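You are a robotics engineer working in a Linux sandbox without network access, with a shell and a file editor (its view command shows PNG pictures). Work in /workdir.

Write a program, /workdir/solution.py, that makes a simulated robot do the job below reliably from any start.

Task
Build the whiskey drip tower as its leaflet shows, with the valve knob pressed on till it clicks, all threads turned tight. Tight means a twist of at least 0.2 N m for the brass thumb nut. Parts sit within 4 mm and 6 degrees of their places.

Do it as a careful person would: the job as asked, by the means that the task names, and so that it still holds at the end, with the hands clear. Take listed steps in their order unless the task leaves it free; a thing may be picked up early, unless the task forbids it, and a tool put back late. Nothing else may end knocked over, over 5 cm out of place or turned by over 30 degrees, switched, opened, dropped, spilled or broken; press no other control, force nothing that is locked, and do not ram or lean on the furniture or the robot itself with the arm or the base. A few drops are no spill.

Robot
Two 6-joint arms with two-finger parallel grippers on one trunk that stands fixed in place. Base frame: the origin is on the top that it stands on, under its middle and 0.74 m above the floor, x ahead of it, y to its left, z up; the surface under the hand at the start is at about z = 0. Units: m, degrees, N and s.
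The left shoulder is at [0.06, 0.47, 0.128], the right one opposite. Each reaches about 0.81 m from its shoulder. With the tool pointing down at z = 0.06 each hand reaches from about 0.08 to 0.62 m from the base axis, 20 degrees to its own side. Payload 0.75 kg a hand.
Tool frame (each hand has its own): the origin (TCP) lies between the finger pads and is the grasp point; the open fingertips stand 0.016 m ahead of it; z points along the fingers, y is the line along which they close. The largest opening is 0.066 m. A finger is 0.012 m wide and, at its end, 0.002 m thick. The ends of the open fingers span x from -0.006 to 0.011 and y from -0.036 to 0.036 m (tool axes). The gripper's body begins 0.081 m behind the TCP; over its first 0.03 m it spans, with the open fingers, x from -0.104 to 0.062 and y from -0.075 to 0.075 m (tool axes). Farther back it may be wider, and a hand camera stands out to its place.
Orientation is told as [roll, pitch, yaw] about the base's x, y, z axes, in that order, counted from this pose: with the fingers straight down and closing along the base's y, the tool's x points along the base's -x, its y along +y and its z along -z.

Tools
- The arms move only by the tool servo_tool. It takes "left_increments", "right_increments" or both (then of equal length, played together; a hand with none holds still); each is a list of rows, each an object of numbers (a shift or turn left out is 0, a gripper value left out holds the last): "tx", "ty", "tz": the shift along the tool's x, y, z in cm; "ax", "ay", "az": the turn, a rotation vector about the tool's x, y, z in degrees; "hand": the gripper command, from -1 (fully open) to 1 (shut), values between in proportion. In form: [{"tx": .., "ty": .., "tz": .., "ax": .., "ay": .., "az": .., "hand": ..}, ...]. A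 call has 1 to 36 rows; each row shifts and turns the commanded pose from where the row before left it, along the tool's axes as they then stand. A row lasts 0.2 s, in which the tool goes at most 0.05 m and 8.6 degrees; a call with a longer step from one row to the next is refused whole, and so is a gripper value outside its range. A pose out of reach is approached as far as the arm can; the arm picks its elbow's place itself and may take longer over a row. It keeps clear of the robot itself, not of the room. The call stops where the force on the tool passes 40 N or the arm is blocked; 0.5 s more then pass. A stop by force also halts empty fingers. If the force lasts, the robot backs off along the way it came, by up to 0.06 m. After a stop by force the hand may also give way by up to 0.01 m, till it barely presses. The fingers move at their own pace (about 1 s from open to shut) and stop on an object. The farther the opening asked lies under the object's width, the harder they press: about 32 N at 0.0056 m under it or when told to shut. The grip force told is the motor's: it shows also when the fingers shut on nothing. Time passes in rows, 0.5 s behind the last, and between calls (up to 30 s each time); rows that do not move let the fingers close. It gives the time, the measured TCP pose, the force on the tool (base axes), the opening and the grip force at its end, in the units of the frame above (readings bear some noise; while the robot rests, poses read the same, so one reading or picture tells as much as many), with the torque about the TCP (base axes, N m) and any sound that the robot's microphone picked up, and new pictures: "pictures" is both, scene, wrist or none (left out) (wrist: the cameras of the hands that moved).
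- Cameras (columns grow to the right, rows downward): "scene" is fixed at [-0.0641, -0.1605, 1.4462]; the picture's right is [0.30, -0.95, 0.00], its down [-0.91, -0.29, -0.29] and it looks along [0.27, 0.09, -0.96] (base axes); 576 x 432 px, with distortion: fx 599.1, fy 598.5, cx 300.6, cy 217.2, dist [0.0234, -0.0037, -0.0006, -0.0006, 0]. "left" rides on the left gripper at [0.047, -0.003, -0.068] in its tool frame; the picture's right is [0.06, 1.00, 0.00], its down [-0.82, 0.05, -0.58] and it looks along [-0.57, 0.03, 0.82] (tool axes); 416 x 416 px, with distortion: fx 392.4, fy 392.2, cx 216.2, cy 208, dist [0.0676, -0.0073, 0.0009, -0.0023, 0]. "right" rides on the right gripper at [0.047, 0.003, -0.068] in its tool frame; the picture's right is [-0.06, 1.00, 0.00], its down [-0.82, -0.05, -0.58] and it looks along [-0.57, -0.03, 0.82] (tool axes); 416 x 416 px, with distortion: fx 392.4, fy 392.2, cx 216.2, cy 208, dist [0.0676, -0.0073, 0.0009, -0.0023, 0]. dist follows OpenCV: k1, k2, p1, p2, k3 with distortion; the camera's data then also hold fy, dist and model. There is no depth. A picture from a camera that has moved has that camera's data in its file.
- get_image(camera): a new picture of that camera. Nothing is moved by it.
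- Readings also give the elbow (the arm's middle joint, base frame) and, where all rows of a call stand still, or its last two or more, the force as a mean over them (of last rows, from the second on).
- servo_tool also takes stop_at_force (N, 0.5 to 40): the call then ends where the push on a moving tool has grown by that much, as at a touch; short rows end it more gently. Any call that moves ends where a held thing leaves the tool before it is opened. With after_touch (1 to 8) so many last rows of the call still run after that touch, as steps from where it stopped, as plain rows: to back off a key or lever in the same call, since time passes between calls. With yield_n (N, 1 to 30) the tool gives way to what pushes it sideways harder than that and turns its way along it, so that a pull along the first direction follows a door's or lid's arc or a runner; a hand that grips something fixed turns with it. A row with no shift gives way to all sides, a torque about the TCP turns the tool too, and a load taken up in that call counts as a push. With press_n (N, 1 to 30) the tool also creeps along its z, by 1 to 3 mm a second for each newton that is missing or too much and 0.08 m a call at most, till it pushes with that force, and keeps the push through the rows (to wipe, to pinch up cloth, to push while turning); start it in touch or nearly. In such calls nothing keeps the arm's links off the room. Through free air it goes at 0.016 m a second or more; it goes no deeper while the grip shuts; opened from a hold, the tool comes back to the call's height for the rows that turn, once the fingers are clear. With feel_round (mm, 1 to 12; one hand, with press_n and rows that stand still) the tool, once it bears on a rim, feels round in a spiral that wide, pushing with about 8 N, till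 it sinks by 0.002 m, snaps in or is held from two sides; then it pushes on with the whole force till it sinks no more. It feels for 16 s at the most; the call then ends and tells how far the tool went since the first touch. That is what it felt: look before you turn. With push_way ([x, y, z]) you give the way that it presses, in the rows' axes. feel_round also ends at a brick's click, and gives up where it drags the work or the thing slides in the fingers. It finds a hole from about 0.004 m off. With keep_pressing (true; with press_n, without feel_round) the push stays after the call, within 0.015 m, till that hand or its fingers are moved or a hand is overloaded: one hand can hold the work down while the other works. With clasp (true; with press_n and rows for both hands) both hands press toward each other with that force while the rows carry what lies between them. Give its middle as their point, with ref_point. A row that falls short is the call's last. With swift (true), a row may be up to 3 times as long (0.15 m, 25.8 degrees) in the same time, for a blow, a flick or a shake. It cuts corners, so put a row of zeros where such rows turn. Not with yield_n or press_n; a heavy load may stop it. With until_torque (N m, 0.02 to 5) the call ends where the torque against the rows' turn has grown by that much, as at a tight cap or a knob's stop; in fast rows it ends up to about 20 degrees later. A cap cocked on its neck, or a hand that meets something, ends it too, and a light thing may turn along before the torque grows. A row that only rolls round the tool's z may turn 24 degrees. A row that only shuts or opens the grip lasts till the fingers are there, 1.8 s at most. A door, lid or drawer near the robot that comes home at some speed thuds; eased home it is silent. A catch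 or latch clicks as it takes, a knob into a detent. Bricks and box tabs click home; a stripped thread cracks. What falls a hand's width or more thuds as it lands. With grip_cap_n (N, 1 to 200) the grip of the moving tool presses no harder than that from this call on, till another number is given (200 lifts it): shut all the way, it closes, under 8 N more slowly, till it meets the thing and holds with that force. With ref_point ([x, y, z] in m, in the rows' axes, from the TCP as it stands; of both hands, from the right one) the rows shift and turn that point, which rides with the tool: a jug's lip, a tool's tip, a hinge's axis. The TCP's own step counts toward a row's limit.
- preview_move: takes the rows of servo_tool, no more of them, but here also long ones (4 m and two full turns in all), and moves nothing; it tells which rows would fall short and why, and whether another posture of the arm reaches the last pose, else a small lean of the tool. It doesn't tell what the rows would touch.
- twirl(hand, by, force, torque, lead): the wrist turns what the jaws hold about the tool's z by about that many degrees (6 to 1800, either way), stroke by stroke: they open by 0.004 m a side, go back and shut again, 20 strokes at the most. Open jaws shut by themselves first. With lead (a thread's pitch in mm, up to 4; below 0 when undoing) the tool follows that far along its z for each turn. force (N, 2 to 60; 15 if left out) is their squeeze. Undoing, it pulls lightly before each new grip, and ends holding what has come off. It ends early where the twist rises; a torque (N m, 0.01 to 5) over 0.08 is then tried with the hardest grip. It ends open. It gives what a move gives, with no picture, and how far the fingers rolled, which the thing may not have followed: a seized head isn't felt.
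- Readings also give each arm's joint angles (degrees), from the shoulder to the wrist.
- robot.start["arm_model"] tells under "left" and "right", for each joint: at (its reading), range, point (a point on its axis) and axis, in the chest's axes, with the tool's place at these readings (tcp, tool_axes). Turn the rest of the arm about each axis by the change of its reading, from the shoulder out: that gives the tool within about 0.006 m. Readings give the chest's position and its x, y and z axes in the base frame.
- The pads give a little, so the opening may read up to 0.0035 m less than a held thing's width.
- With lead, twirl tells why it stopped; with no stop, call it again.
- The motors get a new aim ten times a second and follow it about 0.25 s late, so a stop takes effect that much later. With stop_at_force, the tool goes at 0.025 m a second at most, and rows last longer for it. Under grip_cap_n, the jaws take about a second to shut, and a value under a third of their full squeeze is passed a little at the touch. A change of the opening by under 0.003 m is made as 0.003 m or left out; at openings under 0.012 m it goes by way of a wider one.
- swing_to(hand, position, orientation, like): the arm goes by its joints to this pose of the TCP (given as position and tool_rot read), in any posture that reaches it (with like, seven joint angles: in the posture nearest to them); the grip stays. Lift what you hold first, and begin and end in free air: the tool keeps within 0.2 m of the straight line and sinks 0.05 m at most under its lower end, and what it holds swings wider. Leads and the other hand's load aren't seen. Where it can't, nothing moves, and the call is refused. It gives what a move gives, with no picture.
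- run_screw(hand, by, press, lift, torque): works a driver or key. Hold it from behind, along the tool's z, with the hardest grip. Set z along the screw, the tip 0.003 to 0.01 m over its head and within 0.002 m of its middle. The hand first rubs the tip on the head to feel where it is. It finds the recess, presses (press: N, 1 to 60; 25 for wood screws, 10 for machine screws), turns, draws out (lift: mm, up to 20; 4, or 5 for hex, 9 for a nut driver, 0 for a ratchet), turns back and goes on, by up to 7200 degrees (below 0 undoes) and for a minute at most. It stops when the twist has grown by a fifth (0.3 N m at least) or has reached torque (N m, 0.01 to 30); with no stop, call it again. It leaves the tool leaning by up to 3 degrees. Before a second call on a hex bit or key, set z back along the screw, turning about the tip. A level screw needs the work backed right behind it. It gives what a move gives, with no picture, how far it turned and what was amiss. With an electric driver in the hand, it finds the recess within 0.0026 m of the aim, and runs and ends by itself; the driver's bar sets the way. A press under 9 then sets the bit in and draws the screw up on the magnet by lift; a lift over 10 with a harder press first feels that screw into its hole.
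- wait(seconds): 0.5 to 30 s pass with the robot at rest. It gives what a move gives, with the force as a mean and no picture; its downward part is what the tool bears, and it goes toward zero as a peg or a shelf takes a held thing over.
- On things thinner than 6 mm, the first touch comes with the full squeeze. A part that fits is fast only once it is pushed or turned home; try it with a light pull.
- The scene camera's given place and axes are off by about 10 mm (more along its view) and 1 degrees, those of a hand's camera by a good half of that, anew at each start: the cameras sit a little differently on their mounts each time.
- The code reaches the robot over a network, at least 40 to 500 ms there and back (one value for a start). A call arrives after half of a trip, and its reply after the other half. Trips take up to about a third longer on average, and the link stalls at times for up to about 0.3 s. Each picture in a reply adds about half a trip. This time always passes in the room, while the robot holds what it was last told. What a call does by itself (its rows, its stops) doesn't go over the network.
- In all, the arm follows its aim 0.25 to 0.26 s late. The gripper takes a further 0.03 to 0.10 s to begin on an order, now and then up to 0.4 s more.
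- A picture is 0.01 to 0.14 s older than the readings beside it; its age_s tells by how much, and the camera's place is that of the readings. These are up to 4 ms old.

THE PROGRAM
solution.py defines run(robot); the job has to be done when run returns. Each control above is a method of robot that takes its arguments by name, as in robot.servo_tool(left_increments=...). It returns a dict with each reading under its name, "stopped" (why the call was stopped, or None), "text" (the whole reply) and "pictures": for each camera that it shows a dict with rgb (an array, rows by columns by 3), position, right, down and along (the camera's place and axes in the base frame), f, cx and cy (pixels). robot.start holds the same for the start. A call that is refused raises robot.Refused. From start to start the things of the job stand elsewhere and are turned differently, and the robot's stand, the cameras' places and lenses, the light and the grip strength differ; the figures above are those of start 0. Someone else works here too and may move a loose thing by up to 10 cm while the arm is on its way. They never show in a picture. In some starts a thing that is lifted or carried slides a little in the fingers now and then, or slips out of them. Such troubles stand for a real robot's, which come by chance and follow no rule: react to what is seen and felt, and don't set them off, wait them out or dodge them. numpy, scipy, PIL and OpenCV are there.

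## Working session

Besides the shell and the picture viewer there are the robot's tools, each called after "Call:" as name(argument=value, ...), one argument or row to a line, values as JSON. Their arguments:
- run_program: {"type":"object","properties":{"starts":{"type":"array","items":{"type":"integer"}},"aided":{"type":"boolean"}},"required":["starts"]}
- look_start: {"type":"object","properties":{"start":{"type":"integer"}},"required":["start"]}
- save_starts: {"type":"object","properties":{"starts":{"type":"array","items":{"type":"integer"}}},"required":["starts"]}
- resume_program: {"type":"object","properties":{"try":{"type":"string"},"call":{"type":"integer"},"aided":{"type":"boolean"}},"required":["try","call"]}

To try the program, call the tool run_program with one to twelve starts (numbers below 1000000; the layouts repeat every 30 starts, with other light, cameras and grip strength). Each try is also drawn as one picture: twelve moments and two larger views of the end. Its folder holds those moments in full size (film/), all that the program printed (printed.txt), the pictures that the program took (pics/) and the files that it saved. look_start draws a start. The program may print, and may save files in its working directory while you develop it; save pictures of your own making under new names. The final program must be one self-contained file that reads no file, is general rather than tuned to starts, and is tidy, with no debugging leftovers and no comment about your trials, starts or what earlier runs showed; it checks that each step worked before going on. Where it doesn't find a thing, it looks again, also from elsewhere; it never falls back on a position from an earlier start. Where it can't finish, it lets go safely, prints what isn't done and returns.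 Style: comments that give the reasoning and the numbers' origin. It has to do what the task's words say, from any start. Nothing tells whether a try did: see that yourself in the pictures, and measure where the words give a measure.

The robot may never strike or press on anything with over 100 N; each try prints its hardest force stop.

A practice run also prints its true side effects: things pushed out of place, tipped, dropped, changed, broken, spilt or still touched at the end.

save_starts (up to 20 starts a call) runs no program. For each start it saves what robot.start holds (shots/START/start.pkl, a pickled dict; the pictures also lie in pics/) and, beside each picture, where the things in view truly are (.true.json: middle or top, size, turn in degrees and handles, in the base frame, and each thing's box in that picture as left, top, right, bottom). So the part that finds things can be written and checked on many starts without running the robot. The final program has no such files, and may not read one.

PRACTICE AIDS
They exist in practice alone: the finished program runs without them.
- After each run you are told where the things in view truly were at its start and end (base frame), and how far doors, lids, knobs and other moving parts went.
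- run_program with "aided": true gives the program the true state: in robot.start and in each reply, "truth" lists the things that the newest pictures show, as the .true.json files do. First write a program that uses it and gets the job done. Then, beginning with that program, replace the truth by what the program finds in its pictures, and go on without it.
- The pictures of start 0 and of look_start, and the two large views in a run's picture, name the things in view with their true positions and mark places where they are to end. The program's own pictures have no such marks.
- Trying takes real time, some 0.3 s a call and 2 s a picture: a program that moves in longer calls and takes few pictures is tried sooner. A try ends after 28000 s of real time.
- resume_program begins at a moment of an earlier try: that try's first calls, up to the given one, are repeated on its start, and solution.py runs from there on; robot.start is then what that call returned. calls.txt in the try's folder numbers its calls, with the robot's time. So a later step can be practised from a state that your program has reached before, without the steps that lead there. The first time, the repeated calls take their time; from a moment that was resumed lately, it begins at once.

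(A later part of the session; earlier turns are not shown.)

```bash
cd /workdir && cat src/a_base.py src/b_arm.py
```

```text
import copy
import functools
import itertools
import math

import cv2
import numpy as np
from scipy import linalg, ndimage, optimize
from scipy.sparse import csgraph
from scipy.spatial.transform import Rotation

MM = 0.001
DEG = math.pi / 180
UP = np.array([0.0, 0.0, 1.0])


class Trouble(Exception):
    """A step went wrong; the caller may look again and have another go."""


class NoWay(Trouble):
    """No free way or grasp was found."""


class Stopped(Trouble):
    """The robot ended a move early: by force, by torque, or because the load left the hand."""


# ---------------------------------------------------------------- geometry

def turn(axis, angle):
    """Rotation matrices about coordinate axis 0, 1 or 2, for one angle or an array of them."""
    angle = np.asarray(angle, float)
    i, j = (axis + 1) % 3, (axis + 2) % 3
    matrix = np.zeros(angle.shape + (3, 3))
    matrix[..., axis, axis] = 1
    matrix[..., i, i] = matrix[..., j, j] = np.cos(angle)
    matrix[..., j, i] = np.sin(angle)
    matrix[..., i, j] = -np.sin(angle)
    return matrix


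def frame(position=(0, 0, 0), rotation=np.eye(3)):
    """4 x 4 poses from positions and rotation matrices (both may be stacks)."""
    position, rotation = np.asarray(position, float), np.asarray(rotation, float)
    pose = np.zeros(np.broadcast_shapes(position.shape[:-1], rotation.shape[:-2]) + (4, 4))
    pose[..., :3, :3] = rotation
    pose[..., :3, 3] = position
    pose[..., 3, 3] = 1
    return pose


def turn_pose(yaw):
    return frame(rotation=turn(2, yaw))


def inverse(pose):
    rotation = np.swapaxes(pose[..., :3, :3], -1, -2)
    return frame(-(rotation @ pose[..., :3, 3:])[..., 0], rotation)


def nudge(six):
    """The pose made of a shift (first three numbers) and a rotation vector."""
    return frame(six[:3], cv2.Rodrigues(np.array(six[3:6], float))[0])


def rotation_vector(rotation):
    return Rotation.from_matrix(rotation).as_rotvec()


def carry(pose, points):
    """Points given in a pose's own axes, in the axes that the pose is given in."""
    return np.asarray(points, float) @ np.swapaxes(pose[..., :3, :3], -1, -2) + (
        pose[..., None, :3, 3] if pose.ndim > 2 else pose[:3, 3])


def raised(pose, height):
    return frame((0, 0, height)) @ pose


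def length(vectors):
    return np.linalg.norm(vectors, axis=-1)


def unit(vectors):
    return vectors / np.maximum(length(vectors), 1e-12)[..., None]


def wrap(angle):
    return (angle + math.pi) % (2 * math.pi) - math.pi


def tilt_of(pose):
    return math.acos(np.clip(pose[2, 2], -1, 1))


def yaw_of(pose):
    return math.atan2(pose[1, 0], pose[0, 0])


def leaning(heading, lean):
    """Tool axes with the fingers closing level and leaning from straight down toward `heading`.

    A positive lean has the hand's camera on top, a negative one has it underneath.
    """
    return turn(2, heading) @ turn(1, math.pi - np.asarray(lean)) @ turn(2, math.pi)


def upright_to(axis):
    """The rotation that tips z onto `axis` by the shortest way."""
    axis = unit(np.asarray(axis, float))
    hinge = np.array([-axis[1], axis[0], 0.0])
    hinge = unit(hinge) if length(hinge) > 1e-9 else np.array([1.0, 0.0, 0.0])
    return cv2.Rodrigues(hinge * math.acos(np.clip(axis[2], -1, 1)))[0]


def between(start, end, count):
    """`count` poses on the straight way from `start` (left out) to `end`."""
    share = np.arange(1, count + 1)[:, None] / count
    spin = Rotation.from_rotvec(share * rotation_vector(start[:3, :3].T @ end[:3, :3]))
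    return frame(start[:3, 3] + share * (end[:3, 3] - start[:3, 3]), start[:3, :3] @ spin.as_matrix())


# ---------------------------------------------------------------- the arms

# Link lengths and joint ranges are those of robot.start["arm_model"], unwound to all joints at zero.
UPPER_ARM = np.array([0.05955, 0.0, 0.3])
FOREARM, HAND = 0.3, 0.1997
# The ranges keep some degrees off the stops, off the stretched elbow (11 degrees) and off the
# straight wrist, where the robot's own solver could jump to another posture.
JOINT_LOW = np.array([-170, -95, 26, -165, 14, -171]) * DEG
JOINT_HIGH = np.array([170, 66, 172, 165, 122, 171]) * DEG
# How far a joint's command has to lead before friction lets it follow; a little under the measured
# values, so that a correction falls short rather than hunting.
DEADBAND = np.array([0.08, 0.45, 0.3, 0.12, 0.15, 0.1]) * DEG
RUN_UP = np.array([0.6, 1.6, 1.4, 0.9, 1.0, 0.8]) * DEG     # enough to take each joint out of its sticking
OPEN = 0.066


class Arm:
    """One arm: its true kinematics (found by calibration) and its moves in joint space."""

    def __init__(self, link, name):
        self.link, self.name = link, name
        self.side = 1.0 if name == "right" else -1.0
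        self.shoulder = np.array([0.06, -0.47 * self.side, 0.128])
        self.offset = np.zeros(6)       # true joint angles less the read ones
        self.base = np.eye(4)           # small error in the place of the whole arm
        self.told_mount = inverse(self.read_pose()) @ told_camera(link.reading["pictures"][name])
        self.mount = self.told_mount    # the camera's true place in the tool's axes
        self.aim = self.joints          # the joints' command, leaving aside what holds up the arm's weight
        # The last pose arrived at, the way each joint came to it, and the trim of the aim that it took.
        self.goal, self.sense, self.trim = self.tool, np.zeros(6), np.zeros(6)
        self.opening = OPEN             # the room that the fingers take up
        self.load = None                # the part in the hand
        self.hold = np.eye(4)           # its pose in the tool's axes
        self.grasp = None               # and how it was taken

    def chain(self, joints):
        """Elbow, wrist and tool pose of the ideal arm."""
        q = np.moveaxis(np.asarray(joints, float), -1, 0)
        axes = turn(2, self.side * q[0]) @ turn(1, q[1])
        elbow = self.shoulder + axes @ UPPER_ARM
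        axes = axes @ turn(1, q[2])
        wrist = elbow + FOREARM * axes[..., 2]
        axes = axes @ turn(2, self.side * q[3]) @ turn(1, q[4]) @ turn(2, self.side * q[5])
        return elbow, wrist, frame(wrist + HAND * axes[..., 2], axes)

    def unchain(self, pose):
        """Joints of the ideal arm for a tool pose, elbow up; NaN where it is out of reach."""
        reach = pose[..., :3, 3] - HAND * pose[..., :3, 2] - self.shoulder
        upper, crook = length(UPPER_ARM), math.atan2(UPPER_ARM[0], UPPER_ARM[2])
        cosine = ((reach ** 2).sum(-1) - upper ** 2 - FOREARM ** 2) / (2 * upper * FOREARM)
        bend = np.arccos(np.where(abs(cosine) <= 1, cosine, np.nan))
        waist = np.arctan2(reach[..., 1], reach[..., 0])
        lift = (np.arctan2(length(reach[..., :2]), reach[..., 2]) - crook
                - np.arctan2(FOREARM * np.sin(bend), upper + FOREARM * np.cos(bend)))
        rest = np.swapaxes(turn(2, waist) @ turn(1, lift + bend + crook), -1, -2) @ pose[..., :3, :3]
        return np.stack([self.side * waist, lift, bend + crook,
                         self.side * np.arctan2(rest[..., 1, 2], rest[..., 0, 2]),
                         np.arccos(np.clip(rest[..., 2, 2], -1, 1)),
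                         self.side * np.arctan2(rest[..., 2, 1], -rest[..., 2, 0])], -1)

    def tool_at(self, joints):
        return self.base @ self.chain(joints + self.offset)[2]

    def joints_for(self, pose):
        return self.unchain(inverse(self.base) @ pose) - self.offset

    @staticmethod
    def in_range(joints, slack=0.0):
        return ((joints > JOINT_LOW - slack) & (joints < JOINT_HIGH + slack)).all(-1)

    def read_pose(self):
        reading = self.link.reading
        angles = Rotation.from_euler("xyz", reading[self.name + "_tool_rot"], degrees=True)
        return frame(reading[self.name + "_position"], angles.as_matrix() @ np.diag([-1.0, 1.0, -1.0]))

    def finer_joints(self, pose):
        """The pose is told more finely than the joint angles, so take them from it where that agrees."""
        told = np.delete(self.link.reading[self.name + "_joint angles"], 2) * DEG
        joints = self.unchain(pose)
        return joints if (abs(joints - told) < 0.5 * DEG).all() else told

    @property
    def joints(self):
        return self.finer_joints(self.read_pose())

    @property
    def tool(self):
        return self.tool_at(self.joints)

    @property
    def width(self):
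        return self.link.reading[self.name + "_grip_width"]

    @property
    def holding(self):
        """Whether the fingers stand as they should on the load; the pads give by up to 3.5 mm."""
        return self.load is not None and -4.5 * MM < self.width - self.grasp.width < 2 * MM

    @property
    def force(self):
        return np.array(self.link.reading[self.name + "_wrist_force"])

    def play(self, aims, **options):
        """Commands joint aims, one a row, counted on from the last aim."""
        poses = self.chain(np.vstack([self.aim, aims]))[2]
        steps = inverse(poses[:-1]) @ poses[1:]
        values = np.c_[steps[:, :3, 3] * 100, rotation_vector(steps[:, :3, :3]) / DEG]
        rows = [dict(zip(("tx", "ty", "tz", "ax", "ay", "az"), map(float, row))) for row in values]
        for first in range(0, len(rows), 36):
            reading = self.link.call("servo_tool", **{self.name + "_increments": rows[first:first + 36]}, **options)
            if reading["stopped"]:
                self.stay()
                raise Stopped("the %s arm was stopped: %s" % (self.name, reading["stopped"]))
        self.aim = np.array(aims[-1])

    def led(self, path, here, lead):
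        """Aims for waypoints, with each joint led by its deadband in the way that it last moved."""
        aims = []
        for joints in path:
            moving = abs(joints - here) > 0.03 * DEG
            lead = np.where(moving, np.sign(joints - here) * DEADBAND, lead)
            here = np.where(moving, joints, here)
            aims.append(joints + lead)
        return np.array(aims)

    def follow(self, path, **options):
        """Goes through joint waypoints. Any lag beyond the deadband is put down to sag and made up for."""
        here = self.joints
        lead = np.clip(self.aim - here, -DEADBAND, DEADBAND)
        self.aim = here + lead
        self.play(self.led(path, here, lead), **options)

    def paced(self, corners, step=0.03, swing=6 * DEG):
        """Waypoints along a polyline in joint space, eased in and out so that the arm does not overshoot."""
        corners = np.vstack([self.joints, corners])
        fine = np.vstack([np.linspace(a, b, 2 + int(abs(b - a).max() / DEG))[1:]
                          for a, b in zip(corners, corners[1:])])
        fine = np.vstack([corners[0], fine])
        poses = self.chain(fine)[2]
        steps = inverse(poses[:-1]) @ poses[1:]
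        effort = np.maximum(length(steps[:, :3, 3]) / step, length(rotation_vector(steps[:, :3, :3])) / swing)
        effort = np.r_[0, np.cumsum(np.maximum(effort, abs(np.diff(fine, axis=0)).max(1) / (12 * DEG)) + 1e-9)]
        speeds = np.ones(math.ceil(effort[-1] + 0.9) + (effort[-1] > 1))
        speeds[0] = 0.6
        speeds[-1] = 0.3
        if len(speeds) > 2:
            speeds[-2] = 0.7
        marks = np.cumsum(speeds) / speeds.sum() * effort[-1]
        return np.stack([np.interp(marks, effort, column) for column in fine.T], -1)

    def straight(self, goal, start=None):
        """Joint waypoints that keep the tool on the straight way to a pose."""
        start = self.tool if start is None else start
        size = max(length(goal[:3, 3] - start[:3, 3]) / 0.01,
                   length(rotation_vector(start[:3, :3].T @ goal[:3, :3])) / (3 * DEG))
        return self.joints_for(between(start, goal, 1 + int(size)))

    def glide(self, goal, step=0.02, **options):
        """Moves the tool straight to a pose."""
        path = self.straight(goal)
        if not self.in_range(path, 3.5 * DEG).all() or abs(np.diff(np.vstack([self.joints, path]), axis=0)).max() > 1:
            raise NoWay("the %s arm cannot follow a straight way" % self.name)
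        self.follow(self.paced(path, step), **options)

    def arrive(self, goal, way, tolerance=0.7 * MM):
        """Brings the tool to rest at a pose, ready to go on along `way`.

        Friction stops a joint short by an amount that is hard to foresee but, to half a millimetre, the same
        after the same run-up. So the run-up is repeated, with the aim trimmed by the mean of what was missed.
        """
        end, start = self.joints_for(np.array([goal, frame(-0.014 * way) @ goal]))
        if not self.in_range(np.array([start, end]), 3 * DEG).all():
            raise NoWay("the %s arm cannot get there" % self.name)
        sense = np.where(end > start, 1, -1)
        first = start - sense * np.maximum(RUN_UP - abs(end - start), 0)
        ramp = np.vstack([first - 2 * sense * DEADBAND, np.linspace(first, end, 7)])
        self.follow(self.paced([first], 0.02))
        trim = sense * DEADBAND
        for gain in (0.8, 0.55, 0.4, 0.3):
            self.play(ramp + trim)
            miss = goal[:3, 3] - self.tool[:3, 3]
            say('      arrive', miss / MM) #D
            trim = trim + (0.9 if length(miss) > 2.5 * MM else gain) * (end - self.joints)
            if length(miss - way * (miss @ way)) < tolerance and abs(miss @ way) < 3 * tolerance:
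                break
        self.goal, self.sense, self.trim = goal, sense, (trim + self.aim - end) / 2 - sense * DEADBAND

    def go_on(self, goal, step=0.008, **options):
        """Goes straight on from the last arrival with the same trim."""
        size = max(length(goal[:3, 3] - self.goal[:3, 3]) / step,
                   length(rotation_vector(self.goal[:3, :3].T @ goal[:3, :3])) / (5 * DEG))
        path = self.joints_for(np.r_[self.goal[None], between(self.goal, goal, 1 + int(size))])
        if not self.in_range(path, 4 * DEG).all():
            raise NoWay("the %s arm cannot go on" % self.name)
        aims = self.led(path[1:], path[0], self.sense * DEADBAND)
        self.play(aims + self.trim, **options)
        self.goal, self.sense = goal, np.sign(aims[-1] - path[-1])
        say('      go_on', (goal[:3, 3] - self.tool[:3, 3]) / MM, 'F', self.force) #D

    def stay(self):
        """Takes the tool's present pose as the last arrival, after the robot has moved it by its own feeling."""
        self.aim, self.goal = self.joints, self.tool
        self.trim = -self.sense * DEADBAND

    def press(self, way, force, rows=4, **options):
        """Lets the robot creep along `way` until it pushes with a force."""
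        before = self.tool #D
        reading = self.link.call("servo_tool", **{self.name + "_increments": [{"tz": 0.0}] * rows}, press_n=force,
                                 push_way=[float(part) for part in way @ self.tool[:3, :3]], **options)
        say('      press', (self.tool[:3, 3] - before[:3, 3]) / MM, 'F', self.force) #D
        self.stay()
        return reading

    def grip(self, opening, **options):
        """Sets the fingers to an opening; 0 shuts them on whatever lies between."""
        hand = float(np.clip(1 - 2 * opening / OPEN, -1, 1))
        self.link.call("servo_tool", **{self.name + "_increments": [{"hand": hand}]}, **options)
        self.opening = self.width

    def look(self):
        picture = self.link.robot.get_image(camera=self.name)["pictures"][self.name]
        joints = self.finer_joints(told_camera(picture) @ inverse(self.told_mount))
        return View(picture, self, joints)


class Link:
    """The robot and its latest readings."""

    def __init__(self, robot):
        self.robot, self.reading = robot, robot.start

    def call(self, control, **arguments):
        try:
            self.reading = getattr(self.robot, control)(**arguments)
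        except self.robot.Refused as refusal:
            raise Trouble("%s was refused: %s" % (control, refusal))
        note(self.reading) #D
        return self.reading
```

```bash
cd /workdir && cat src/c_view.py src/d_cal.py src/f_room.py
```

```text
# ---------------------------------------------------------------- pictures

def told_camera(picture):
    axes = np.array([picture["right"], picture["down"], picture["along"]], float).T
    left, _, right = np.linalg.svd(axes)
    return frame(picture["position"], left @ right)


# The corners of a finger (tool axes; y counts from its pad).
FINGER_CORNERS = np.array([(side * x, y, z) for side in (-1, 1) for x, y, z in (
    (6, 0, 17), (6, 3, 17), (12, 0, 0), (12, 9, 0), (17, 3, -20), (17, 19, -20), (24, 6, -45), (24, 27, -45))]) * MM


EDGE_FLOOR = 0.05   # change of log colour over a pixel; grain and wood texture stay about at this
MAP_RIM = 40        # empty pixels around an edge map, so that a shifted outline never runs off it


class View:
    """A picture of a hand's camera with the lens's distortion taken out, and where it was taken."""

    def __init__(self, picture, arm, joints):
        self.focal = np.array([picture["f"], picture.get("fy", picture["f"])])
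        self.centre = np.array([picture["cx"], picture["cy"]])
        lens = np.array([[self.focal[0], 0, self.centre[0]], [0, self.focal[1], self.centre[1]], [0, 0, 1]])
        self.size = np.array(picture["rgb"].shape[1::-1])
        maps = cv2.initUndistortRectifyMap(lens, np.array(picture.get("dist", np.zeros(5)), float), None,
                                           lens, tuple(self.size), cv2.CV_32FC1)
        self.rgb = cv2.remap(np.asarray(picture["rgb"], np.uint8), *maps, cv2.INTER_CUBIC,
                             borderMode=cv2.BORDER_REPLICATE)
        self.arm, self.joints, self.opening = arm, joints, arm.width
        self.place()

    def place(self):
        self.tool = self.arm.tool_at(self.joints)
        self.pose = self.tool @ self.arm.mount

    @property
    def eye(self):
        return self.pose[:3, 3]

    def project(self, points):
        local = (np.asarray(points, float) - self.eye) @ self.pose[:3, :3]
        return local[..., :2] / np.maximum(local[..., 2:], 1e-3) * self.focal + self.centre

    def bearings(self, pixels):
        """Directions through pixels, in the camera's axes."""
        flat = (np.asarray(pixels, float) - self.centre) / self.focal
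        return np.concatenate([flat, np.ones(flat.shape[:-1] + (1,))], -1)

    def on_level(self, pixels, height):
        rays = self.bearings(pixels) @ self.pose[:3, :3].T
        return self.eye + rays * (height - self.eye[2]) / np.minimum(rays[..., 2:], -1e-3)

    def soft(self):
        """Log colours, in which an edge is as strong in shade as in light."""
        return cv2.GaussianBlur(np.log(self.rgb.astype(np.float32) + 20), (0, 0), 0.7)

    def wood(self):
        """The colour of the table, which fills the redder part of any picture."""
        colours = self.soft[::6, ::6].reshape(-1, 3)
        redness = colours[:, 0] - colours[:, 2]
        return np.median(colours[redness > np.percentile(redness, 90) - 0.2], 0)

    def unhidden(self):
        """Where the hand's own fingers are not in the picture."""
        mask = np.ones(self.size[::-1], np.uint8)
        mask[:4] = mask[-4:] = mask[:, :4] = mask[:, -4:] = 0
        for side in (1, -1):
            corners = (FINGER_CORNERS + (0, self.opening / 2, 0)) * (1, side, 1)
            pixels = self.project(carry(self.pose @ inverse(self.arm.mount), corners))
            outline = cv2.convexHull(np.round(np.clip(pixels, -4000, 4000)).astype(np.int32))
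            cv2.polylines(cv2.fillConvexPoly(mask, outline, 0), [outline], True, 0, 15)
        return mask > 0

    def edge_maps(self):
        """Half-size maps, one for each of eight directions, of how well a line that way lies on an edge.

        Edges across the direction count against it, so that speckle and print come out near nothing.
        """
        slopes = np.stack([cv2.Sobel(self.soft, cv2.CV_32F, i, 1 - i, scale=1 / 8) for i in (1, 0)])
        dx, dy = np.take_along_axis(slopes, np.square(slopes).sum(0).argmax(-1)[None, ..., None], -1)[..., 0]
        thin = cv2.Canny((dx * 1e4).astype(np.int16), (dy * 1e4).astype(np.int16), 100, 100, L2gradient=True) > 0
        size = np.hypot(dx, dy)
        strength = np.clip(size / (0.6 * EDGE_FLOOR) - 0.4, 0, 1) * (thin & self.unhidden) / (size ** 2 + 1e-9)
        cosine, sine = (cv2.GaussianBlur(5 * strength * part, (0, 0), 2)[::2, ::2]
                        for part in (dy * dy - dx * dx, -2 * dx * dy))
        angle = np.arange(8)[:, None, None] * math.pi / 4
        maps = np.clip(cosine * np.cos(angle) + sine * np.sin(angle), -0.5, 1)
        return np.pad((100 * maps).astype(np.int8), ((0, 0), (MAP_RIM, MAP_RIM), (MAP_RIM, MAP_RIM)))

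    def prepared(self):
        """Works out what copies of this view can share."""
        return self if self.soft.size and self.unhidden.size else None

    def clear_at(self, pixels):
        column, row = np.moveaxis(np.clip(np.round(pixels), 0, self.size - 1).astype(int), -1, 0)
        return self.unhidden[row, column]

    def shows(self, points):
        """Which points are in the picture. The camera lies between the pads, so they hide nothing else that does."""
        pixels = self.project(points)
        framed = ((pixels > 4) & (pixels < self.size - 5)).all(-1) & ((points - self.eye) @ self.pose[:3, 2] > 0.03)
        gripped = abs((points - self.tool[:3, 3]) @ self.tool[:3, 1]) < self.opening / 2 + 1.5 * MM
        return framed & (self.clear_at(pixels) | gripped)

    def from_above(self, centre, height, half, pitch):
        """The level plane at `height` as seen from straight above: columns along x, rows along y."""
        line = np.arange(-half, half, pitch)
        x, y = np.meshgrid(centre[0] + line, centre[1] + line)
        pixels = self.project(np.stack([x, y, np.full_like(x, height)], -1))
        return sample(self.rgb, pixels, cv2.INTER_CUBIC), self.clear_at(pixels)


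def sample(image, pixels, how=cv2.INTER_LINEAR):
    return cv2.remap(image, np.asarray(pixels, np.float32), None, how, borderMode=cv2.BORDER_REPLICATE)


# ---------------------------------------------------------------- calibration on the granite

SLAB_TOP = 0.018
SPECKLE_PITCH = 0.7 * MM    # about one pixel of a view from above the rods


def granite_in(view, centre, half, pitch=1.5 * MM):
    """Where a view shows busy texture that is paler than the wood: only the slab has that over a hand's width."""
    top, seen = view.from_above(centre, SLAB_TOP, half, pitch)
    top = np.log(top.astype(np.float32) + 20)
    grey = top.mean(-1)
    busy = cv2.GaussianBlur(abs(grey - cv2.GaussianBlur(grey, (0, 0), 2)), (0, 0), 2)
    blueness = np.diff(view.soft[::8, ::8, ::2])
    pale = cv2.GaussianBlur(top[..., 2] - top[..., 0], (0, 0), 3) > np.percentile(blueness, 15) + 0.25
    return (busy > 0.04) & pale & seen, seen


def speckles(view, centre, half=0.14):
    """SIFT features of the slab's plane around `centre`: bearings in the camera's axes, and descriptors."""
    top, seen = view.from_above(centre, SLAB_TOP, half, SPECKLE_PITCH)
    granite = cv2.resize(granite_in(view, centre, half)[0].astype(np.uint8), seen.shape[::-1])
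    mask = cv2.erode(granite & seen, np.ones((5, 5), np.uint8))
    spots, descriptors = cv2.SIFT_create(contrastThreshold=0.03).detectAndCompute(
        cv2.cvtColor(top, cv2.COLOR_RGB2GRAY), mask)
    if len(spots) < 8:
        return np.zeros((0, 3)), np.zeros((0, 128), np.float32)
    places = np.array([spot.pt for spot in spots]) * SPECKLE_PITCH - half + centre[:2]
    return view.bearings(view.project(np.c_[places, np.full(len(places), SLAB_TOP)])), descriptors


def on_slab(poses, bearings):
    rays = (poses[..., :3, :3] @ bearings[..., None])[..., 0]
    return poses[..., :2, 3] + rays[..., :2] * (SLAB_TOP - poses[..., 2, 3:]) / rays[..., 2:]


def pair_up(first, second):
    """Index pairs of descriptors that match clearly better than any other (Lowe's ratio)."""
    if min(len(first), len(second)) < 8:
        return np.zeros((0, 2), int)
    found = cv2.BFMatcher().knnMatch(first, second, k=2)
    return np.array([(a.queryIdx, a.trainIdx) for a, b in found if a.distance < 0.78 * b.distance],
                    int).reshape(-1, 2)


def calibrate(views, centre):
    """Finds each arm's joint offsets and camera mount from views of the level, speckled slab.

    The same speckle has to fall on the same spot of the slab from every view. Returns the views that
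    took part, and the disagreement that is left, in metres.
    """
    features = [speckles(view, centre) for view in views]
    pairs, bearings = [], []
    for i, j in itertools.combinations(range(len(views)), 2):
        found = pair_up(features[i][1], features[j][1])
        if len(found) < 20:
            continue
        a, b = features[i][0][found[:, 0]], features[j][0][found[:, 1]]
        _, agree = cv2.findHomography(on_slab(views[i].pose, a) / MM, on_slab(views[j].pose, b) / MM,
                                      cv2.RANSAC, 0.7)
        agree = np.flatnonzero(agree) if agree is not None else []
        if len(agree) >= 20:
            # Speckles come sorted along x, so this spreads a few over what both views show.
            chosen = agree[np.linspace(0, len(agree) - 1, 9).astype(int)]
            pairs += [(i, j)] * len(chosen)
            bearings.append(np.stack([a[chosen], b[chosen]], 1))
    if not pairs:
        raise Trouble("the views of the foot have nothing in common")
    pairs, bearings = np.array(pairs), np.concatenate(bearings)
    arms = sorted({view.arm for view in views}, key=lambda arm: arm.name)
    owner = np.array([arms.index(view.arm) for view in views])
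    joints = np.array([view.joints for view in views])
    # Expected sizes: joint offsets, the mount's and the arm base's shift and turn, and a reading's own error.
    per_arm = np.r_[np.array([0.8, 0.6, 0.6, 3, 3, 3]) * DEG, [8 * MM] * 3, [0.6 * DEG] * 3,
                    6 * MM, 6 * MM, 2 * MM, [0.25 * DEG] * 3]
    sizes = np.r_[np.tile(per_arm, len(arms)), np.full(joints.size, 0.05 * DEG)]

    def cameras(scaled):
        values = scaled * sizes
        read = joints + values[18 * len(arms):].reshape(-1, 6)
        poses = np.zeros((len(views), 4, 4))
        for number, arm in enumerate(arms):
            own = values[18 * number:18 * number + 18]
            arm.offset, arm.mount = own[:6], arm.told_mount @ nudge(own[6:12])
            arm.base = frame(arm.shoulder) @ nudge(own[12:]) @ frame(-arm.shoulder)
            poses[owner == number] = arm.tool_at(read[owner == number]) @ arm.mount
        return poses

    def gaps(scaled):
        spots = on_slab(cameras(scaled)[pairs], bearings)
        return (spots[:, 0] - spots[:, 1]).ravel()

    solution = optimize.least_squares(lambda x: np.r_[gaps(x) / (0.4 * MM), x], np.zeros(len(sizes)),
                                      loss="soft_l1", f_scale=2.0, max_nfev=30, ftol=1e-4).x
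    left_over = np.median(abs(gaps(solution)))
    for view, pose in zip(views, cameras(solution)):
        view.place()
        view.pose = pose
    return [views[i] for i in np.unique(pairs)], left_over


# ---------------------------------------------------------------- keeping clear

def drum(pose, radius, bottom, top):
    """An obstacle: a cylinder along the z of `pose`."""
    return pose @ frame((0, 0, (bottom + top) / 2)), (radius, 0.0, (top - bottom) / 2)


def block(pose, low, high):
    """An obstacle: a box between two corners given in the axes of `pose`."""
    low, high = np.array(low, float), np.array(high, float)
    return pose @ frame((low + high) / 2), tuple((high - low) / 2)


def distances(points, solids):
    """How far each point is outside the nearest of the solids."""
    points = points.astype(np.float32)
    nearest = np.full(points.shape[:-1], 1.0, np.float32)
    flat = points.reshape(-1, 3)
    low, high = flat.min(0) - 0.08, flat.max(0) + 0.08
    for pose, half in solids:
        extent = abs(pose[:3, :3]) @ (half[0], half[1] or half[0], half[2])
        if (pose[:3, 3] + extent < low).any() or (pose[:3, 3] - extent > high).any():
            continue
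        x, y, z = abs(pose[:3, :3].T.astype(np.float32) @ (flat - pose[:3, 3].astype(np.float32)).T)
        over = [x - half[0], y - half[1]] if half[1] else [np.sqrt(x * x + y * y) - half[0]]
        over.append(z - half[2])
        outside = np.sqrt(sum(np.maximum(side, 0) ** 2 for side in over))
        np.minimum(nearest, (outside + np.minimum(np.maximum.reduce(over), 0)).reshape(nearest.shape), out=nearest)
    return nearest


# Balls (x, y, z, radius in mm, tool axes) that cover the gripper, as measured in pictures of it.
# A finger's y counts from its pad.
FINGER_BALLS = np.array([(side * x, y, z, radius) for side in (-1, 1) for x, y, z, radius in (
    (3.5, 1.5, 15, 2), (5, 3, 9, 3), (7.5, 4.5, 1, 4.5), (8.5, 7, -9, 7), (9, 11, -21, 9),
    (12, 15, -35, 12), (13, 16, -49, 12), (7, 15, -64, 12))]) * MM
BODY_BALLS = np.array(
    [(x, y, -84, 13) for x in (-7, 7) for y in (-64, -46, -28, -10, 10, 28, 46, 64)]        # the rail
    + [(-27, 0, -90, 18), (25, 0, -86, 15), (50, 0, -76, 12), (50, 0, -88, 13)]             # plate, camera
    + [(x, y, z, 17) for x in (-101, -78) for y in (-11, 11) for z in (-106, -124)]         # the block opposite
    + [(-52, 0, -112, 20), (-15, 0, -115, 31), (0, 0, -150, 36), (0, 0, -195, 42)]) * MM    # motor and wrist
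ARM_RADIUS = 0.04


def hand_balls(opening):
    one = FINGER_BALLS + (0, opening / 2, 0, 0)
    return np.vstack([one, one * (1, -1, 1, 1), BODY_BALLS])


def arm_balls(arm, joints, opening, load_balls=None):
    """Centres (poses x balls x 3) and radii of the balls that cover an arm and what it holds."""
    elbow, wrist, _ = arm.chain(joints + arm.offset)
    balls = hand_balls(opening) if load_balls is None else np.vstack([hand_balls(opening), load_balls])
    links = [elbow + share * (wrist - elbow) for share in np.linspace(0, 0.85, 6)]
    # The upper arm runs straight out and only then bends toward the elbow.
    upper = (turn(2, arm.side * joints[:, 0]) @ turn(1, joints[:, 1]))[..., 2]
    links += [arm.shoulder + reach * upper for reach in (0.16, 0.23, 0.3)]
    centres = np.concatenate([carry(arm.tool_at(joints), balls[:, :3]), np.stack(links, 1)], 1)
    return centres, np.r_[balls[:, 3], [ARM_RADIUS] * 5, 0.035, 0.045, 0.05, 0.055]


def arm_solids(arm, joints):
    """An arm as an obstacle to the other one, and to its sight."""
    elbow, wrist, _ = arm.chain(joints + arm.offset)
    tool, pad = arm.tool_at(joints), arm.opening / 2
    fingers = [block(tool @ turn_pose(side), (-x, pad + inner, back), (x, pad + outer, front))
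               for side in (0, math.pi) for x, inner, outer, back, front in
               np.array([(9, 0, 6, 4, 17), (14, 0, 14, -18, 4), (24, 3, 27, -72, -18)]) * MM]
    return fingers + [block(tool, (-0.03, -0.077, -0.097), (0.03, 0.077, -0.07)),
                      block(tool, (0, -0.012, -0.1), (0.064, 0.012, -0.066)),
                      block(tool, (-0.118, -0.028, -0.14), (0, 0.028, -0.09)), drum(tool, 0.045, -0.24, -0.09),
                      drum(frame(elbow, upright_to(wrist - elbow)), ARM_RADIUS, -0.04, FOREARM)]


class Room:
    """All that an arm must not touch, and ways around it."""

    def __init__(self, arms):
        self.arms = arms
        self.parts = []
        here = np.eye(4)
        # The table, the walls that close in on it, the camera mast and the arms' own bases.
        self.fixed = [block(here, (-1, -1, -1), (2, 1, 0)), block(here, (0.69, -1, -1), (2, 1, 2)),
                      block(here, (-1, 0.62, -1), (2, 2, 2)), block(here, (-1, -2, -1), (2, -0.58, 2)),
                      drum(here, 0.055, 0, 0.03), drum(here, 0.035, 0, 2)]
        self.fixed += [drum(frame(arm.shoulder * (1, 1, 0)), radius, 0, top)
                       for arm in arms for radius, top in ((0.108, 0.02), (0.075, 0.16))]
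        self.unseen = []    # stand-ins for things that have not been looked at yet
        self.bumps = []     # (arm, posture) where something unknown was met

    def solids(self, arm, without=()):
        solids = self.fixed
        for part in self.parts:
            if part not in without and not part.astray and all(part is not each.load for each in self.arms):
                solids = solids + part.shape.solids(part.pose)
        for other in self.arms:
            if other is not arm:
                solids = solids + arm_solids(other, other.joints)
                if other.load and other.load not in without:
                    solids = solids + other.load.shape.solids(other.tool @ other.hold)
        return solids

    def ball_gaps(self, arm, joints, opening=None, load_balls=None, without=()):
        """How far each ball of an arm is from anything, for a stack of postures; -1 where a joint is out of range."""
        joints = np.asarray(joints, float)
        flat = joints.reshape(-1, 6)
        opening = arm.opening if opening is None else opening
        gaps = np.full((len(flat), len(arm_balls(arm, np.zeros((1, 6)), opening, load_balls)[1])), -1.0)
        usable = np.flatnonzero(arm.in_range(flat, 4 * DEG))
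        solids = self.solids(arm, without) + self.unseen
        for first in range(0, len(usable), 400):
            some = usable[first:first + 400]
            centres, radii = arm_balls(arm, flat[some], opening, load_balls)
            gaps[some] = distances(centres, solids) - radii
        return gaps.reshape(joints.shape[:-1] + gaps.shape[-1:])

    def gaps(self, arm, joints, **options):
        return self.ball_gaps(arm, joints, **options).min(-1)

    def crowding(self, arm, joints, opening, without=()):
        """A cost for working in each of a stack of postures: near 0 in the open, infinite where it cannot be done."""
        gaps = self.ball_gaps(arm, joints, opening, without=without)
        # The fingertips are placed to a millimetre or so; the rest of the hand and the arm are known less well.
        needed = np.full(gaps.shape[-1], 12 * MM)
        balls = hand_balls(opening)
        needed[:len(balls)] = 1 * MM + 0.025 * length(balls[:, ::2][:, :2] - (0, 0.016))
        ease = np.maximum(gaps / needed, 0)
        spare = np.minimum(joints - JOINT_LOW, JOINT_HIGH - joints)
        cost = np.exp(0.7 * (1 - ease)).max(-1) + 0.1 * np.exp(0.7 * (1 - ease)).sum(-1)
        cost = cost + np.exp(-np.maximum(spare, 0) / (7 * DEG)).sum(-1) + 12 * np.maximum(1 - ease.min(-1), 0)
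        return np.where((ease.min(-1) >= 0.5) & arm.in_range(joints), cost, np.inf)

    def route(self, arm, start, goal, margin):
        """Corners of a free way in joint space: the shortest through a handful of lifted postures."""
        load_balls = arm.load.shape.balls(arm.hold) if arm.load else None
        ends = arm.tool_at(np.array([start, goal]))
        end_gaps = self.gaps(arm, [start, goal], load_balls=load_balls)

        def free(joints):
            # Next to its ends a way may pass as near to things as the ends themselves do.
            away = length(arm.tool_at(joints)[:, None, :3, 3] - ends[:, :3, 3])
            needed = np.minimum(margin, (end_gaps - 1 * MM + 0.15 * away).min(1))
            for bumped, posture in self.bumps:
                needed[(bumped is arm) & (abs(joints - posture)[:, :5].max(1) < 4 * DEG)] = np.inf
            return self.gaps(arm, joints, load_balls=load_balls) >= needed

        lifted = [raised(end @ frame((0, 0, -back)), up) for end in ends
                  for back in (0, 0.05, 0.11) for up in (0, 0.03, 0.06, 0.11, 0.18, 0.26) if back or up]
        lifted += [frame(up * UP - back * unit(end[:3, 2] * (1, 1, 0))) @ end for end in ends
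                   for back in (0.05, 0.11) for up in (0.01, 0.03, 0.06, 0.11)]
        nodes = arm.joints_for(np.array(lifted))
        chance = np.random.default_rng(0)
        blocked, passed = set(), set()
        nodes = np.vstack([start, goal, nodes[arm.in_range(nodes) & free(np.nan_to_num(nodes))]])
        for _ in range(4):
            tips = arm.tool_at(nodes)[:, :3, 3]
            # Going along low down counts for more, since things there may have been moved unseen.
            low = np.clip(1.2 - np.minimum(tips[:, None, 2], tips[:, 2]) / 0.15, 0, 1)
            cost = (length(tips[:, None] - tips) + 3 * low * length(tips[:, None, :2] - tips[:, :2])
                    + 0.15 * abs(nodes[:, None] - nodes).max(-1) + 0.03)
            for _ in range(120):
                for i, j in blocked:
                    cost[i, j] = cost[j, i] = 0
                _, before = csgraph.dijkstra(cost, indices=0, return_predecessors=True)
                if before[1] < 0:
                    break
                way = [1]
                while way[0]:
                    way.insert(0, before[way[0]])
                for i, j in zip(way, way[1:]):
                    if (i, j) not in passed:
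                        count = 3 + int(max(length(tips[i] - tips[j]) / max(0.7 * margin, 0.006),
                                            abs(nodes[i] - nodes[j]).max() / (2.5 * DEG)))
                        if not free(np.linspace(nodes[i], nodes[j], count)[1:-1]).all():
                            blocked.add((i, j))
                            break
                        passed.add((i, j))
                else:
                    return nodes[way[1:]]
            extra = start + chance.random((60, 1)) * (goal - start) + chance.normal(size=(60, 6)) * 0.45
            extra = extra[arm.in_range(extra)]
            nodes = np.vstack([nodes, extra[free(extra)][:14]])
        return None

    def travel(self, arm, goal):
        """Takes an arm through free air to a posture; a narrow way is taken slowly, with a stop at each corner."""
        for margin in (0.022, 0.011, 0.005):
            corners = self.route(arm, arm.joints, goal, margin)
            if corners is not None:
                break
        else:
            raise NoWay("no free way for the %s arm" % arm.name)
        say('      travel', arm.name, len(corners), margin) if margin < 0.02 else 0 #D
        for leg in corners[:, None] if arm.load or margin < 0.02 else [corners]:
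            path = np.vstack([arm.joints, arm.paced(leg, min(1.4 * margin + 0.005, 0.03))])
            try:
                arm.follow(path[1:])
            except Stopped as stop:
                if arm.load:
                    raise
                reached = length(path - arm.joints).argmin()
                self.bumps.append((arm, path[min(reached + 1, len(path) - 1)]))
                arm.follow(arm.paced(path[reached::-1][:4], 0.015))
                raise NoWay(str(stop))

    def viewpoints(self, arm, target, ranges, elevations, margin=0.018, without=(), width=0.015):
        """Free postures whose camera has `target` in its middle and in plain sight; and their ways of looking."""
        heading, elevation, roll, distance = (grid.ravel() for grid in np.meshgrid(
            np.arange(0, 360, 20) * DEG, np.array(elevations) * DEG, np.arange(0, 360, 45) * DEG, ranges))
        axes = turn(2, heading) @ turn(1, math.pi / 2 + elevation) @ turn(2, roll)
        eyes = target - axes[..., 2] * distance[:, None]
        joints = arm.joints_for(frame(eyes, axes) @ inverse(arm.mount))
        good = np.flatnonzero(arm.in_range(joints) & (abs(joints[:, 3]) < 100 * DEG))
        if len(good):
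            share = np.linspace(0.1, 0.85, 14)[:, None, None]
            sight = distances(eyes[good] + share * (target - eyes[good]), self.solids(arm, without))
            good = good[(sight > width * share[..., 0]).all(0)]
        if len(good):
            good = good[self.gaps(arm, joints[good]) > margin]
        return joints[good], axes[good, :, 2]
```

```bash
cd /workdir && cat src/g_shape.py src/h_parts.py src/i_fit.py
```

```text
# ---------------------------------------------------------------- the shapes of the parts

class Shape:
    """A part's form in its own axes (origin in the middle of its underside), given in millimetres.

    `turned` lists (x, y, outline) of round pieces; an outline is a closed loop of (radius, height) that
    runs outward along the underside, up the outside and back. `plate` is (low corner, high corner) of a
    flat piece, and `bores` lists (x, y, radius) of the holes through it. `shade` gives the least and the
    greatest (brightness, redness) that it shows, in log colours counted from those of the table.
    """

    GRAIN = 0.25 * MM

    def __init__(self, name, shade, outline=None, turned=(), plate=None, bores=(), glassy=False):
        self.name, self.shade, self.glassy = name, np.array(shade), glassy
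        self.turned = [(np.array([x, y, 0]) * MM, np.array(loop, float) * MM)
                       for x, y, loop in ([(0, 0, outline)] if outline else turned)]
        self.plate = None if plate is None else np.array(plate, float) * MM
        self.bores = np.array(bores, float).reshape(-1, 3) * MM
        self.round = plate is None
        self.height = max([loop[:, 1].max() for _, loop in self.turned] + ([] if self.round else [self.plate[1, 2]]))
        self.radius = self.turned[0][1][:, 0].max() if self.round else length(self.plate[1, :2])
        self.middle = np.array([0, 0, self.height / 2])
        self.sections = []
        for _, loop in self.turned:
            section = np.zeros((loop.max(0) / self.GRAIN + 3).astype(int)[::-1], np.uint8)
            self.sections.append(cv2.fillPoly(section, [np.round(loop / self.GRAIN).astype(np.int32)], 1) > 0)
        self.creases = self.find_creases()

    def find_creases(self):
        """Points, directions and outward normals along all sharp edges."""
        found = []

        def circle(centre, radius, height, outward):
            angle = np.linspace(0, 2 * math.pi, int(np.clip(radius / (0.5 * MM), 14, 48)), endpoint=False)
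            ray = np.c_[np.cos(angle), np.sin(angle), 0 * angle]
            found.append((centre + radius * ray + height * UP, np.cross(UP, ray), outward[0] * ray + outward[1] * UP))

        for centre, loop in self.turned:
            ways = unit(np.roll(loop, -1, 0) - loop)
            for (radius, height), way in zip(loop, unit(ways + np.roll(ways, 1, 0))):
                if radius > 0:
                    circle(centre, radius, height, (way[1], -way[0]))
        if not self.round:
            for level, side in zip(self.plate[:, 2], (-0.7, 0.7)):
                for x, y, radius in self.bores:
                    circle(np.array([x, y, 0]), radius, level, (-0.7, side))
                corners = np.array([(self.plate[i, 0], self.plate[j, 1], level)
                                    for i, j in ((0, 0), (1, 0), (1, 1), (0, 1))])
                for start, end in zip(corners, np.roll(corners, -1, 0)):
                    way = np.tile(unit(end - start), (24, 1))
                    found.append((np.linspace(start, end, 26)[1:-1], way, 0.7 * np.cross(way, UP) + side * UP))
        return [np.vstack(column) for column in zip(*found)]

    def bands(self):
        """(centre, radius, bottom, top) of stacked cylinders that enclose the round pieces."""
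        bands = []
        for centre, loop in self.turned:
            for start, end in zip(loop, np.roll(loop, -1, 0)):
                if end[1] > start[1]:
                    marks = np.linspace(start, end, 2 + int(abs(end[0] - start[0]) / (6 * MM)))
                    bands += [(centre, max(a[0], b[0]), a[1], b[1]) for a, b in zip(marks, marks[1:])]
        return bands

    def solids(self, pose):
        return [drum(pose @ frame(centre), *size) for centre, *size in self.bands] + (
            [] if self.round else [block(pose, *self.plate)])

    def skin(self):
        """Points all over the outside, about a centimetre apart."""
        if not self.round:
            x, y = np.meshgrid(*(np.linspace(low, high, 12) for low, high in self.plate.T[:2]))
            return np.c_[x.ravel(), y.ravel(), np.full(x.size, self.plate[:, 2].mean())]
        return np.array([(radius * math.cos(angle), radius * math.sin(angle), height)
                         for _, radius, bottom, top in self.bands
                         for height in np.linspace(bottom, top, 2 + int((top - bottom) / 0.016))
                         for angle in np.linspace(0, 2 * math.pi, 4 + int(radius / 0.004), endpoint=False)])

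    def balls(self, pose):
        return np.c_[carry(pose, self.skin), np.full(len(self.skin), 2 * MM)]

    def contains(self, points):
        inside = np.zeros(points.shape[:-1], bool)
        for (centre, _), section in zip(self.turned, self.sections):
            radius = np.hypot(points[..., 0] - centre[0], points[..., 1] - centre[1])
            inside |= section[np.clip(np.round(points[..., 2] / self.GRAIN), -1, section.shape[0] - 1).astype(int),
                              np.minimum(np.round(radius / self.GRAIN), section.shape[1] - 1).astype(int)]
        if not self.round:
            solid = ((points > self.plate[0]) & (points < self.plate[1])).all(-1)
            for x, y, radius in self.bores:
                solid &= np.hypot(points[..., 0] - x, points[..., 1] - y) > radius
            inside |= solid
        return inside

    def edges(self, eye):
        """Points and directions of the creases and outlines seen from `eye`, and which are seen directly."""
        found = [self.creases]
        for centre, loop in self.turned:
            to_eye = eye - centre
            for start, end in zip(loop, np.roll(loop, -1, 0)):
                run = end - start
                if run[1] < 2.5 * MM:
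                    continue
                # A wall's outline lies where its normal is square to the line of sight.
                cosine = (start[0] + run[0] / run[1] * (to_eye[2] - start[1])) / (length(to_eye[:2]) + 1e-9)
                if abs(cosine) > 0.98:
                    continue
                count = int(np.clip(length(run) / (3.5 * MM), 2, 70))
                along = start + (np.arange(count)[:, None] + 0.5) / count * run
                for angle in math.atan2(to_eye[1], to_eye[0]) + np.array([-1, 1]) * math.acos(cosine):
                    ray = np.array([math.cos(angle), math.sin(angle), 0])
                    way = np.tile(unit(run[0] * ray + run[1] * UP), (count, 1))
                    found.append((centre + along[:, :1] * ray + along[:, 1:] * UP, way, np.tile(ray, (count, 1))))
        points, ways, outward = (np.vstack(column) for column in zip(*found))
        steps = np.arange(0.5, min(2 * self.radius + self.height, 0.09) / MM, 1.8)[:, None, None] * MM
        direct = ~self.contains(points + 0.6 * MM * outward + steps * unit(eye - points)).any(0)
        shown = direct | self.glassy
        return points[shown], ways[shown], direct[shown]


class Part:
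    def __init__(self, shape, pose):
        self.shape, self.pose = shape, pose
        self.fitted = False     # whether it is in its place in the tower
        self.astray = False     # whether it has left the place where it was last known

    @property
    def middle(self):
        return carry(self.pose, self.shape.middle)


def tube(bore, outer, height, bevel):
    return [(bore + bevel, 0), (outer, 0), (outer, height), (bore + bevel, height), (bore, height - bevel), (bore, bevel)]


# Forms and shades are as measured in close pictures of the parts.
PALE, RED, BLACK = ((-0.5, -2), (2, -0.08)), ((-1.2, 0.22), (0.1, 2)), ((-3, -1), (-0.3, 0.15))
WOODEN, WALNUT = ((-0.55, -0.2), (0.35, 0.25)), ((-0.8, -0.35), (-0.12, 0.08))
BRASS, STEEL = ((-0.8, -0.2), (1, 2)), ((-0.5, -0.6), (0.4, 0.05))
ROD_PLACES = [(0, 55), (-55, -40), (55, -40)]
FOOT = Shape("tower foot", PALE, plate=((-90, -75, 0), (90, 85, 18)),
             turned=[(0, 0, [(29.5, 18), (33, 18), (33, 24), (29.5, 24)])]
             + [(x, y, [(0, 18), (4, 18), (4, 247), (2.8, 250), (0, 250)]) for x, y in ROD_PLACES])
DECK = Shape("walnut tower deck", WALNUT, plate=((-68, -54, 0), (68, 69, 8)),
             bores=[(0, 0, 24.6)] + [(x, y, 5) for x, y in ROD_PLACES])
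FLASK = Shape("catch flask", PALE, [(0, 0), (28, 0), (28, 34), (14.8, 54), (14.8, 68), (12.2, 68), (12.2, 53.5),
                                    (25.4, 33.5), (25.4, 3), (0, 3)], glassy=True)
JAR = Shape("clear spice jar", PALE, [(2, 0), (5, 0), (23.7, 13), (23.7, 22), (29, 22), (29, 70), (26, 70), (26, 26),
                                      (2.8, 26)], glassy=True)
TANK = Shape("amber whiskey tank", RED, [(2, 0), (5, 0), (23.7, 13), (23.7, 22), (29, 22), (29, 82), (26.3, 82),
                                         (26, 26), (4, 26)], glassy=True)
FILTER = Shape("stem filter", PALE, [(0, 0), (24.7, 0), (24.7, 4), (6, 4), (6, 76.5), (4.6, 78), (0, 78)])
BASKET = Shape("spice basket", RED, [(7, 0), (24.7, 0), (24.7, 56), (21.4, 56), (21.4, 4), (7, 4)])
SPREADER = Shape("drip spreader", PALE, [(6.5, 0), (27, 0), (27, 4), (12, 4), (12, 16), (6.5, 16)])
VALVE = Shape("valve rod", STEEL, [(0, 0), (3, 0), (3, 9), (6, 9), (6, 80), (5, 81), (3.5, 81), (3.5, 90), (2.7, 91),
                                   (0, 91)])
LID = Shape("tank lid", WOODEN, [(6.6, 0), (25.3, 0), (25.3, 7), (29, 7), (29, 19), (6.6, 19)])
SHORT = Shape("short copper spacer", RED, tube(4.5, 8, 88, 0.8))
LONG = Shape("long black spacer", BLACK, tube(4.5, 8, 108, 0.8))
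NUT = Shape("brass thumb nut", BRASS, [(4.6, 0), (12.8, 0), (12.8, 15), (4.6, 15)])
KNOB = Shape("black valve knob", BLACK, [(4, 0), (11, 0), (11, 14), (9, 17), (0, 17), (0, 10), (4, 10)])
STAND = Shape("ring stand", WOODEN, [(24.5, 0), (29.5, 0), (29.5, 23), (24.5, 23)])
HELD_VALVE = Shape("valve rod in its holder", STEEL, [(0, 0), (9, 0), (9, 13), (6, 13), (6, 83), (5, 84), (3.5, 84),
                                                      (3.5, 93), (2.7, 94), (0, 94)])
HOLDER = Shape("valve rod's holder", WOODEN, [(3.5, 0), (9, 0), (9, 13), (3.5, 13)])
TRAY = Shape("tray", WOODEN, plate=((-150, -150, 0), (150, 150, 8)))
KIT = [STAND] * 2 + [DECK] * 2 + [SHORT, LONG, NUT] * 3 + [
    FLASK, JAR, FILTER, BASKET, SPREADER, TANK, HELD_VALVE, LID, KNOB]


# ---------------------------------------------------------------- fitting shapes to pictures

class Guess:
    """A shape about where it is thought to be, for `fit` to improve.

    It may be off by `shift` along `axes` and by `twist` about them (one number or three each). `hiding` are
    solids that may stand before it, and `focus` (a point and a radius) picks out the piece that matters.
    """

    def __init__(self, shape, pose, shift, twist, axes=np.eye(3), hiding=(), focus=None):
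        self.shape, self.pose, self.hiding, self.focus = shape, pose, hiding, focus
        self.pivot = shape.middle if focus is None else carry(inverse(pose), focus[0])
        self.firmness = linalg.block_diag(*(axes / np.square(size) @ axes.T for size in (shift, twist)))
        self.score = 0.0    # from 0 to 1, how much of its edges was found

    def profiles(self, view, reach):
        """For each edge point in a view: the contrast across it out to `reach` pixels, how it moves with the pose,
        and its weight."""
        points, ways, direct = self.shape.edges(carry(inverse(self.pose), view.eye))
        points, ways = carry(self.pose, points), ways @ self.pose[:3, :3].T
        pixels = view.project(points)
        keep = view.shows(points)
        if self.focus:
            keep &= length(points - self.focus[0]) < self.focus[1]
        if self.hiding and keep.any():
            sight = np.arange(2, 130, 4)[:, None, None] * MM * unit(view.eye - points[keep])
            keep[keep] = (distances(points[keep] + sight, self.hiding) > 0).all(0)
        points, ways, direct, pixels = points[keep], ways[keep], direct[keep], pixels[keep]
        if len(points) < 6:
            return None
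        along = unit(view.project(points + MM * ways) - pixels)
        across = along[:, ::-1] * (1, -1)
        slope = ((view.project(points + 1e-4 * np.eye(3)[:, None]) - pixels) * across).sum(-1).T / 1e-4
        slope = np.c_[slope, np.cross(points - carry(self.pose, self.pivot), slope)]
        grid = pixels[:, None] + across[:, None] * np.arange(-reach - 0.5, reach + 1, 0.5)[:, None]
        strip = sum(sample(view.soft, grid + step * along[:, None]) for step in (-1.5, 0, 1.5)) / 3
        return length(strip[:, 2:] - strip[:, :-2]), slope, np.where(direct, 1.0, 0.4)


def best_shifts(contrast, slope, weight, firmness, firsts):
    """Tries whole grids of shifts, three numbers at a time, so that a fit does not settle on the nearest wrong edge."""
    peaks = np.where(contrast >= ndimage.maximum_filter1d(contrast, 5, axis=1), contrast, 0) ** 2
    merit = np.log(0.08 + ndimage.gaussian_filter1d(peaks / (peaks + 4 * EDGE_FLOOR ** 2), 2.4, axis=1)).astype(np.float32)
    merit[:, [0, -1]] = merit.mean(1, keepdims=True)
    grid = np.array(list(itertools.product(np.linspace(-2.4, 2.4, 11), repeat=3)))
    grid = grid[length(grid) < 2.7]
    step = np.zeros(len(firmness))
    for first in firsts:
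        own = slice(first, first + 3)
        tries = grid @ np.linalg.cholesky(np.linalg.inv(firmness[own, own])).T
        rows = np.flatnonzero(slope[:, own].any(1))
        step[own] = 0
        if len(rows) and abs(tries).max() > 0.5 * MM:
            columns = np.round(2 * (slope[rows] @ step + tries @ slope[rows, own].T)).astype(int) + merit.shape[1] // 2
            gain = merit[rows, np.clip(columns, 0, merit.shape[1] - 1)] @ weight[rows]
            step[own] = tries[np.argmax(gain - length(grid) ** 2)]
    return step


def fit(guesses, views, blur=(0, 2.0, 1.2, 0.8), slack=None):
    """Moves shapes until their edges lie on those in the pictures.

    The edges are blurred by each of `blur` in turn (pixels; 0 stands for a search over the whole range).
    `slack` tells for each view how far its camera may be off; what all shapes in a view are off by is then
    put down to the camera, so that their places relative to each other come out right.
    """
    views = [copy.copy(view.prepared()) for view in views]
    slack = np.full(len(views), 1e-5) if slack is None else np.maximum(slack, 1e-5)
    firmness = linalg.block_diag(*(guess.firmness for guess in guesses), np.diag(np.repeat(slack, 3) ** -2.0))
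    moved, first_view = np.zeros(len(firmness)), 6 * len(guesses)
    for width in blur:
        reach = int(2.5 * width + 2) if width else 24
        found = []
        for (i, guess), (j, view) in itertools.product(enumerate(guesses), enumerate(views)):
            profiles = guess.profiles(view, reach)
            if profiles:
                contrast, own, weight = profiles
                slope = np.zeros((len(own), len(moved)))
                slope[:, 6 * i:6 * i + 6] = own
                slope[:, first_view + 3 * j:first_view + 3 * j + 3] = -own[:, :3]
                found.append((contrast, slope, weight, np.full(len(own), i)))
        if not found:
            return guesses
        contrast, slope, weight, owner = (np.concatenate(column) for column in zip(*found))
        offsets = np.arange(-reach, reach + 0.1, 0.5)
        # Each point shares one vote among the edges near it; a flat strip casts next to none.
        votes = contrast ** 2 / ((contrast ** 2).sum(1, keepdims=True) + 2 * EDGE_FLOOR ** 2 * reach ** 0.5)
        step = np.zeros(len(moved))
        if not width:
            step = best_shifts(contrast, slope, weight, firmness,
                               [*range(first_view, len(moved), 3), *range(0, first_view, 6)] * 2)
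        for _ in range(6 if width else 0):
            miss = offsets - (slope @ step)[:, None]
            share = votes * np.exp(-0.5 * (miss / width) ** 2)
            trust = weight / (share.sum(1) + 0.1) / (4 * width ** 2)
            step += 1.5 * np.linalg.solve((slope.T * (trust * share.sum(1))) @ slope + firmness,
                                          slope.T @ (trust * (share * miss).sum(1)) - firmness @ (moved + step))
        moved += step
        for guess, own in zip(guesses, step[:first_view].reshape(-1, 6)):
            pivot = carry(guess.pose, guess.pivot)
            guess.pose = frame(pivot) @ nudge(own) @ frame(-pivot) @ guess.pose
        for view, shift in zip(views, step[first_view:].reshape(-1, 3)):
            view.pose = frame(shift) @ view.pose
    on_edge = np.where(abs(offsets - (slope @ step)[:, None]) <= 1, contrast, 0).max(1)
    sharp = weight * np.clip(on_edge / EDGE_FLOOR - 0.5, 0, 1) * (on_edge / (contrast.max(1) + 1e-6)) ** 2
    for i, guess in enumerate(guesses):
        guess.score = float(sharp[owner == i].sum() / (weight[owner == i].sum() + 10))
    fit.views = views #D
    return guesses
```

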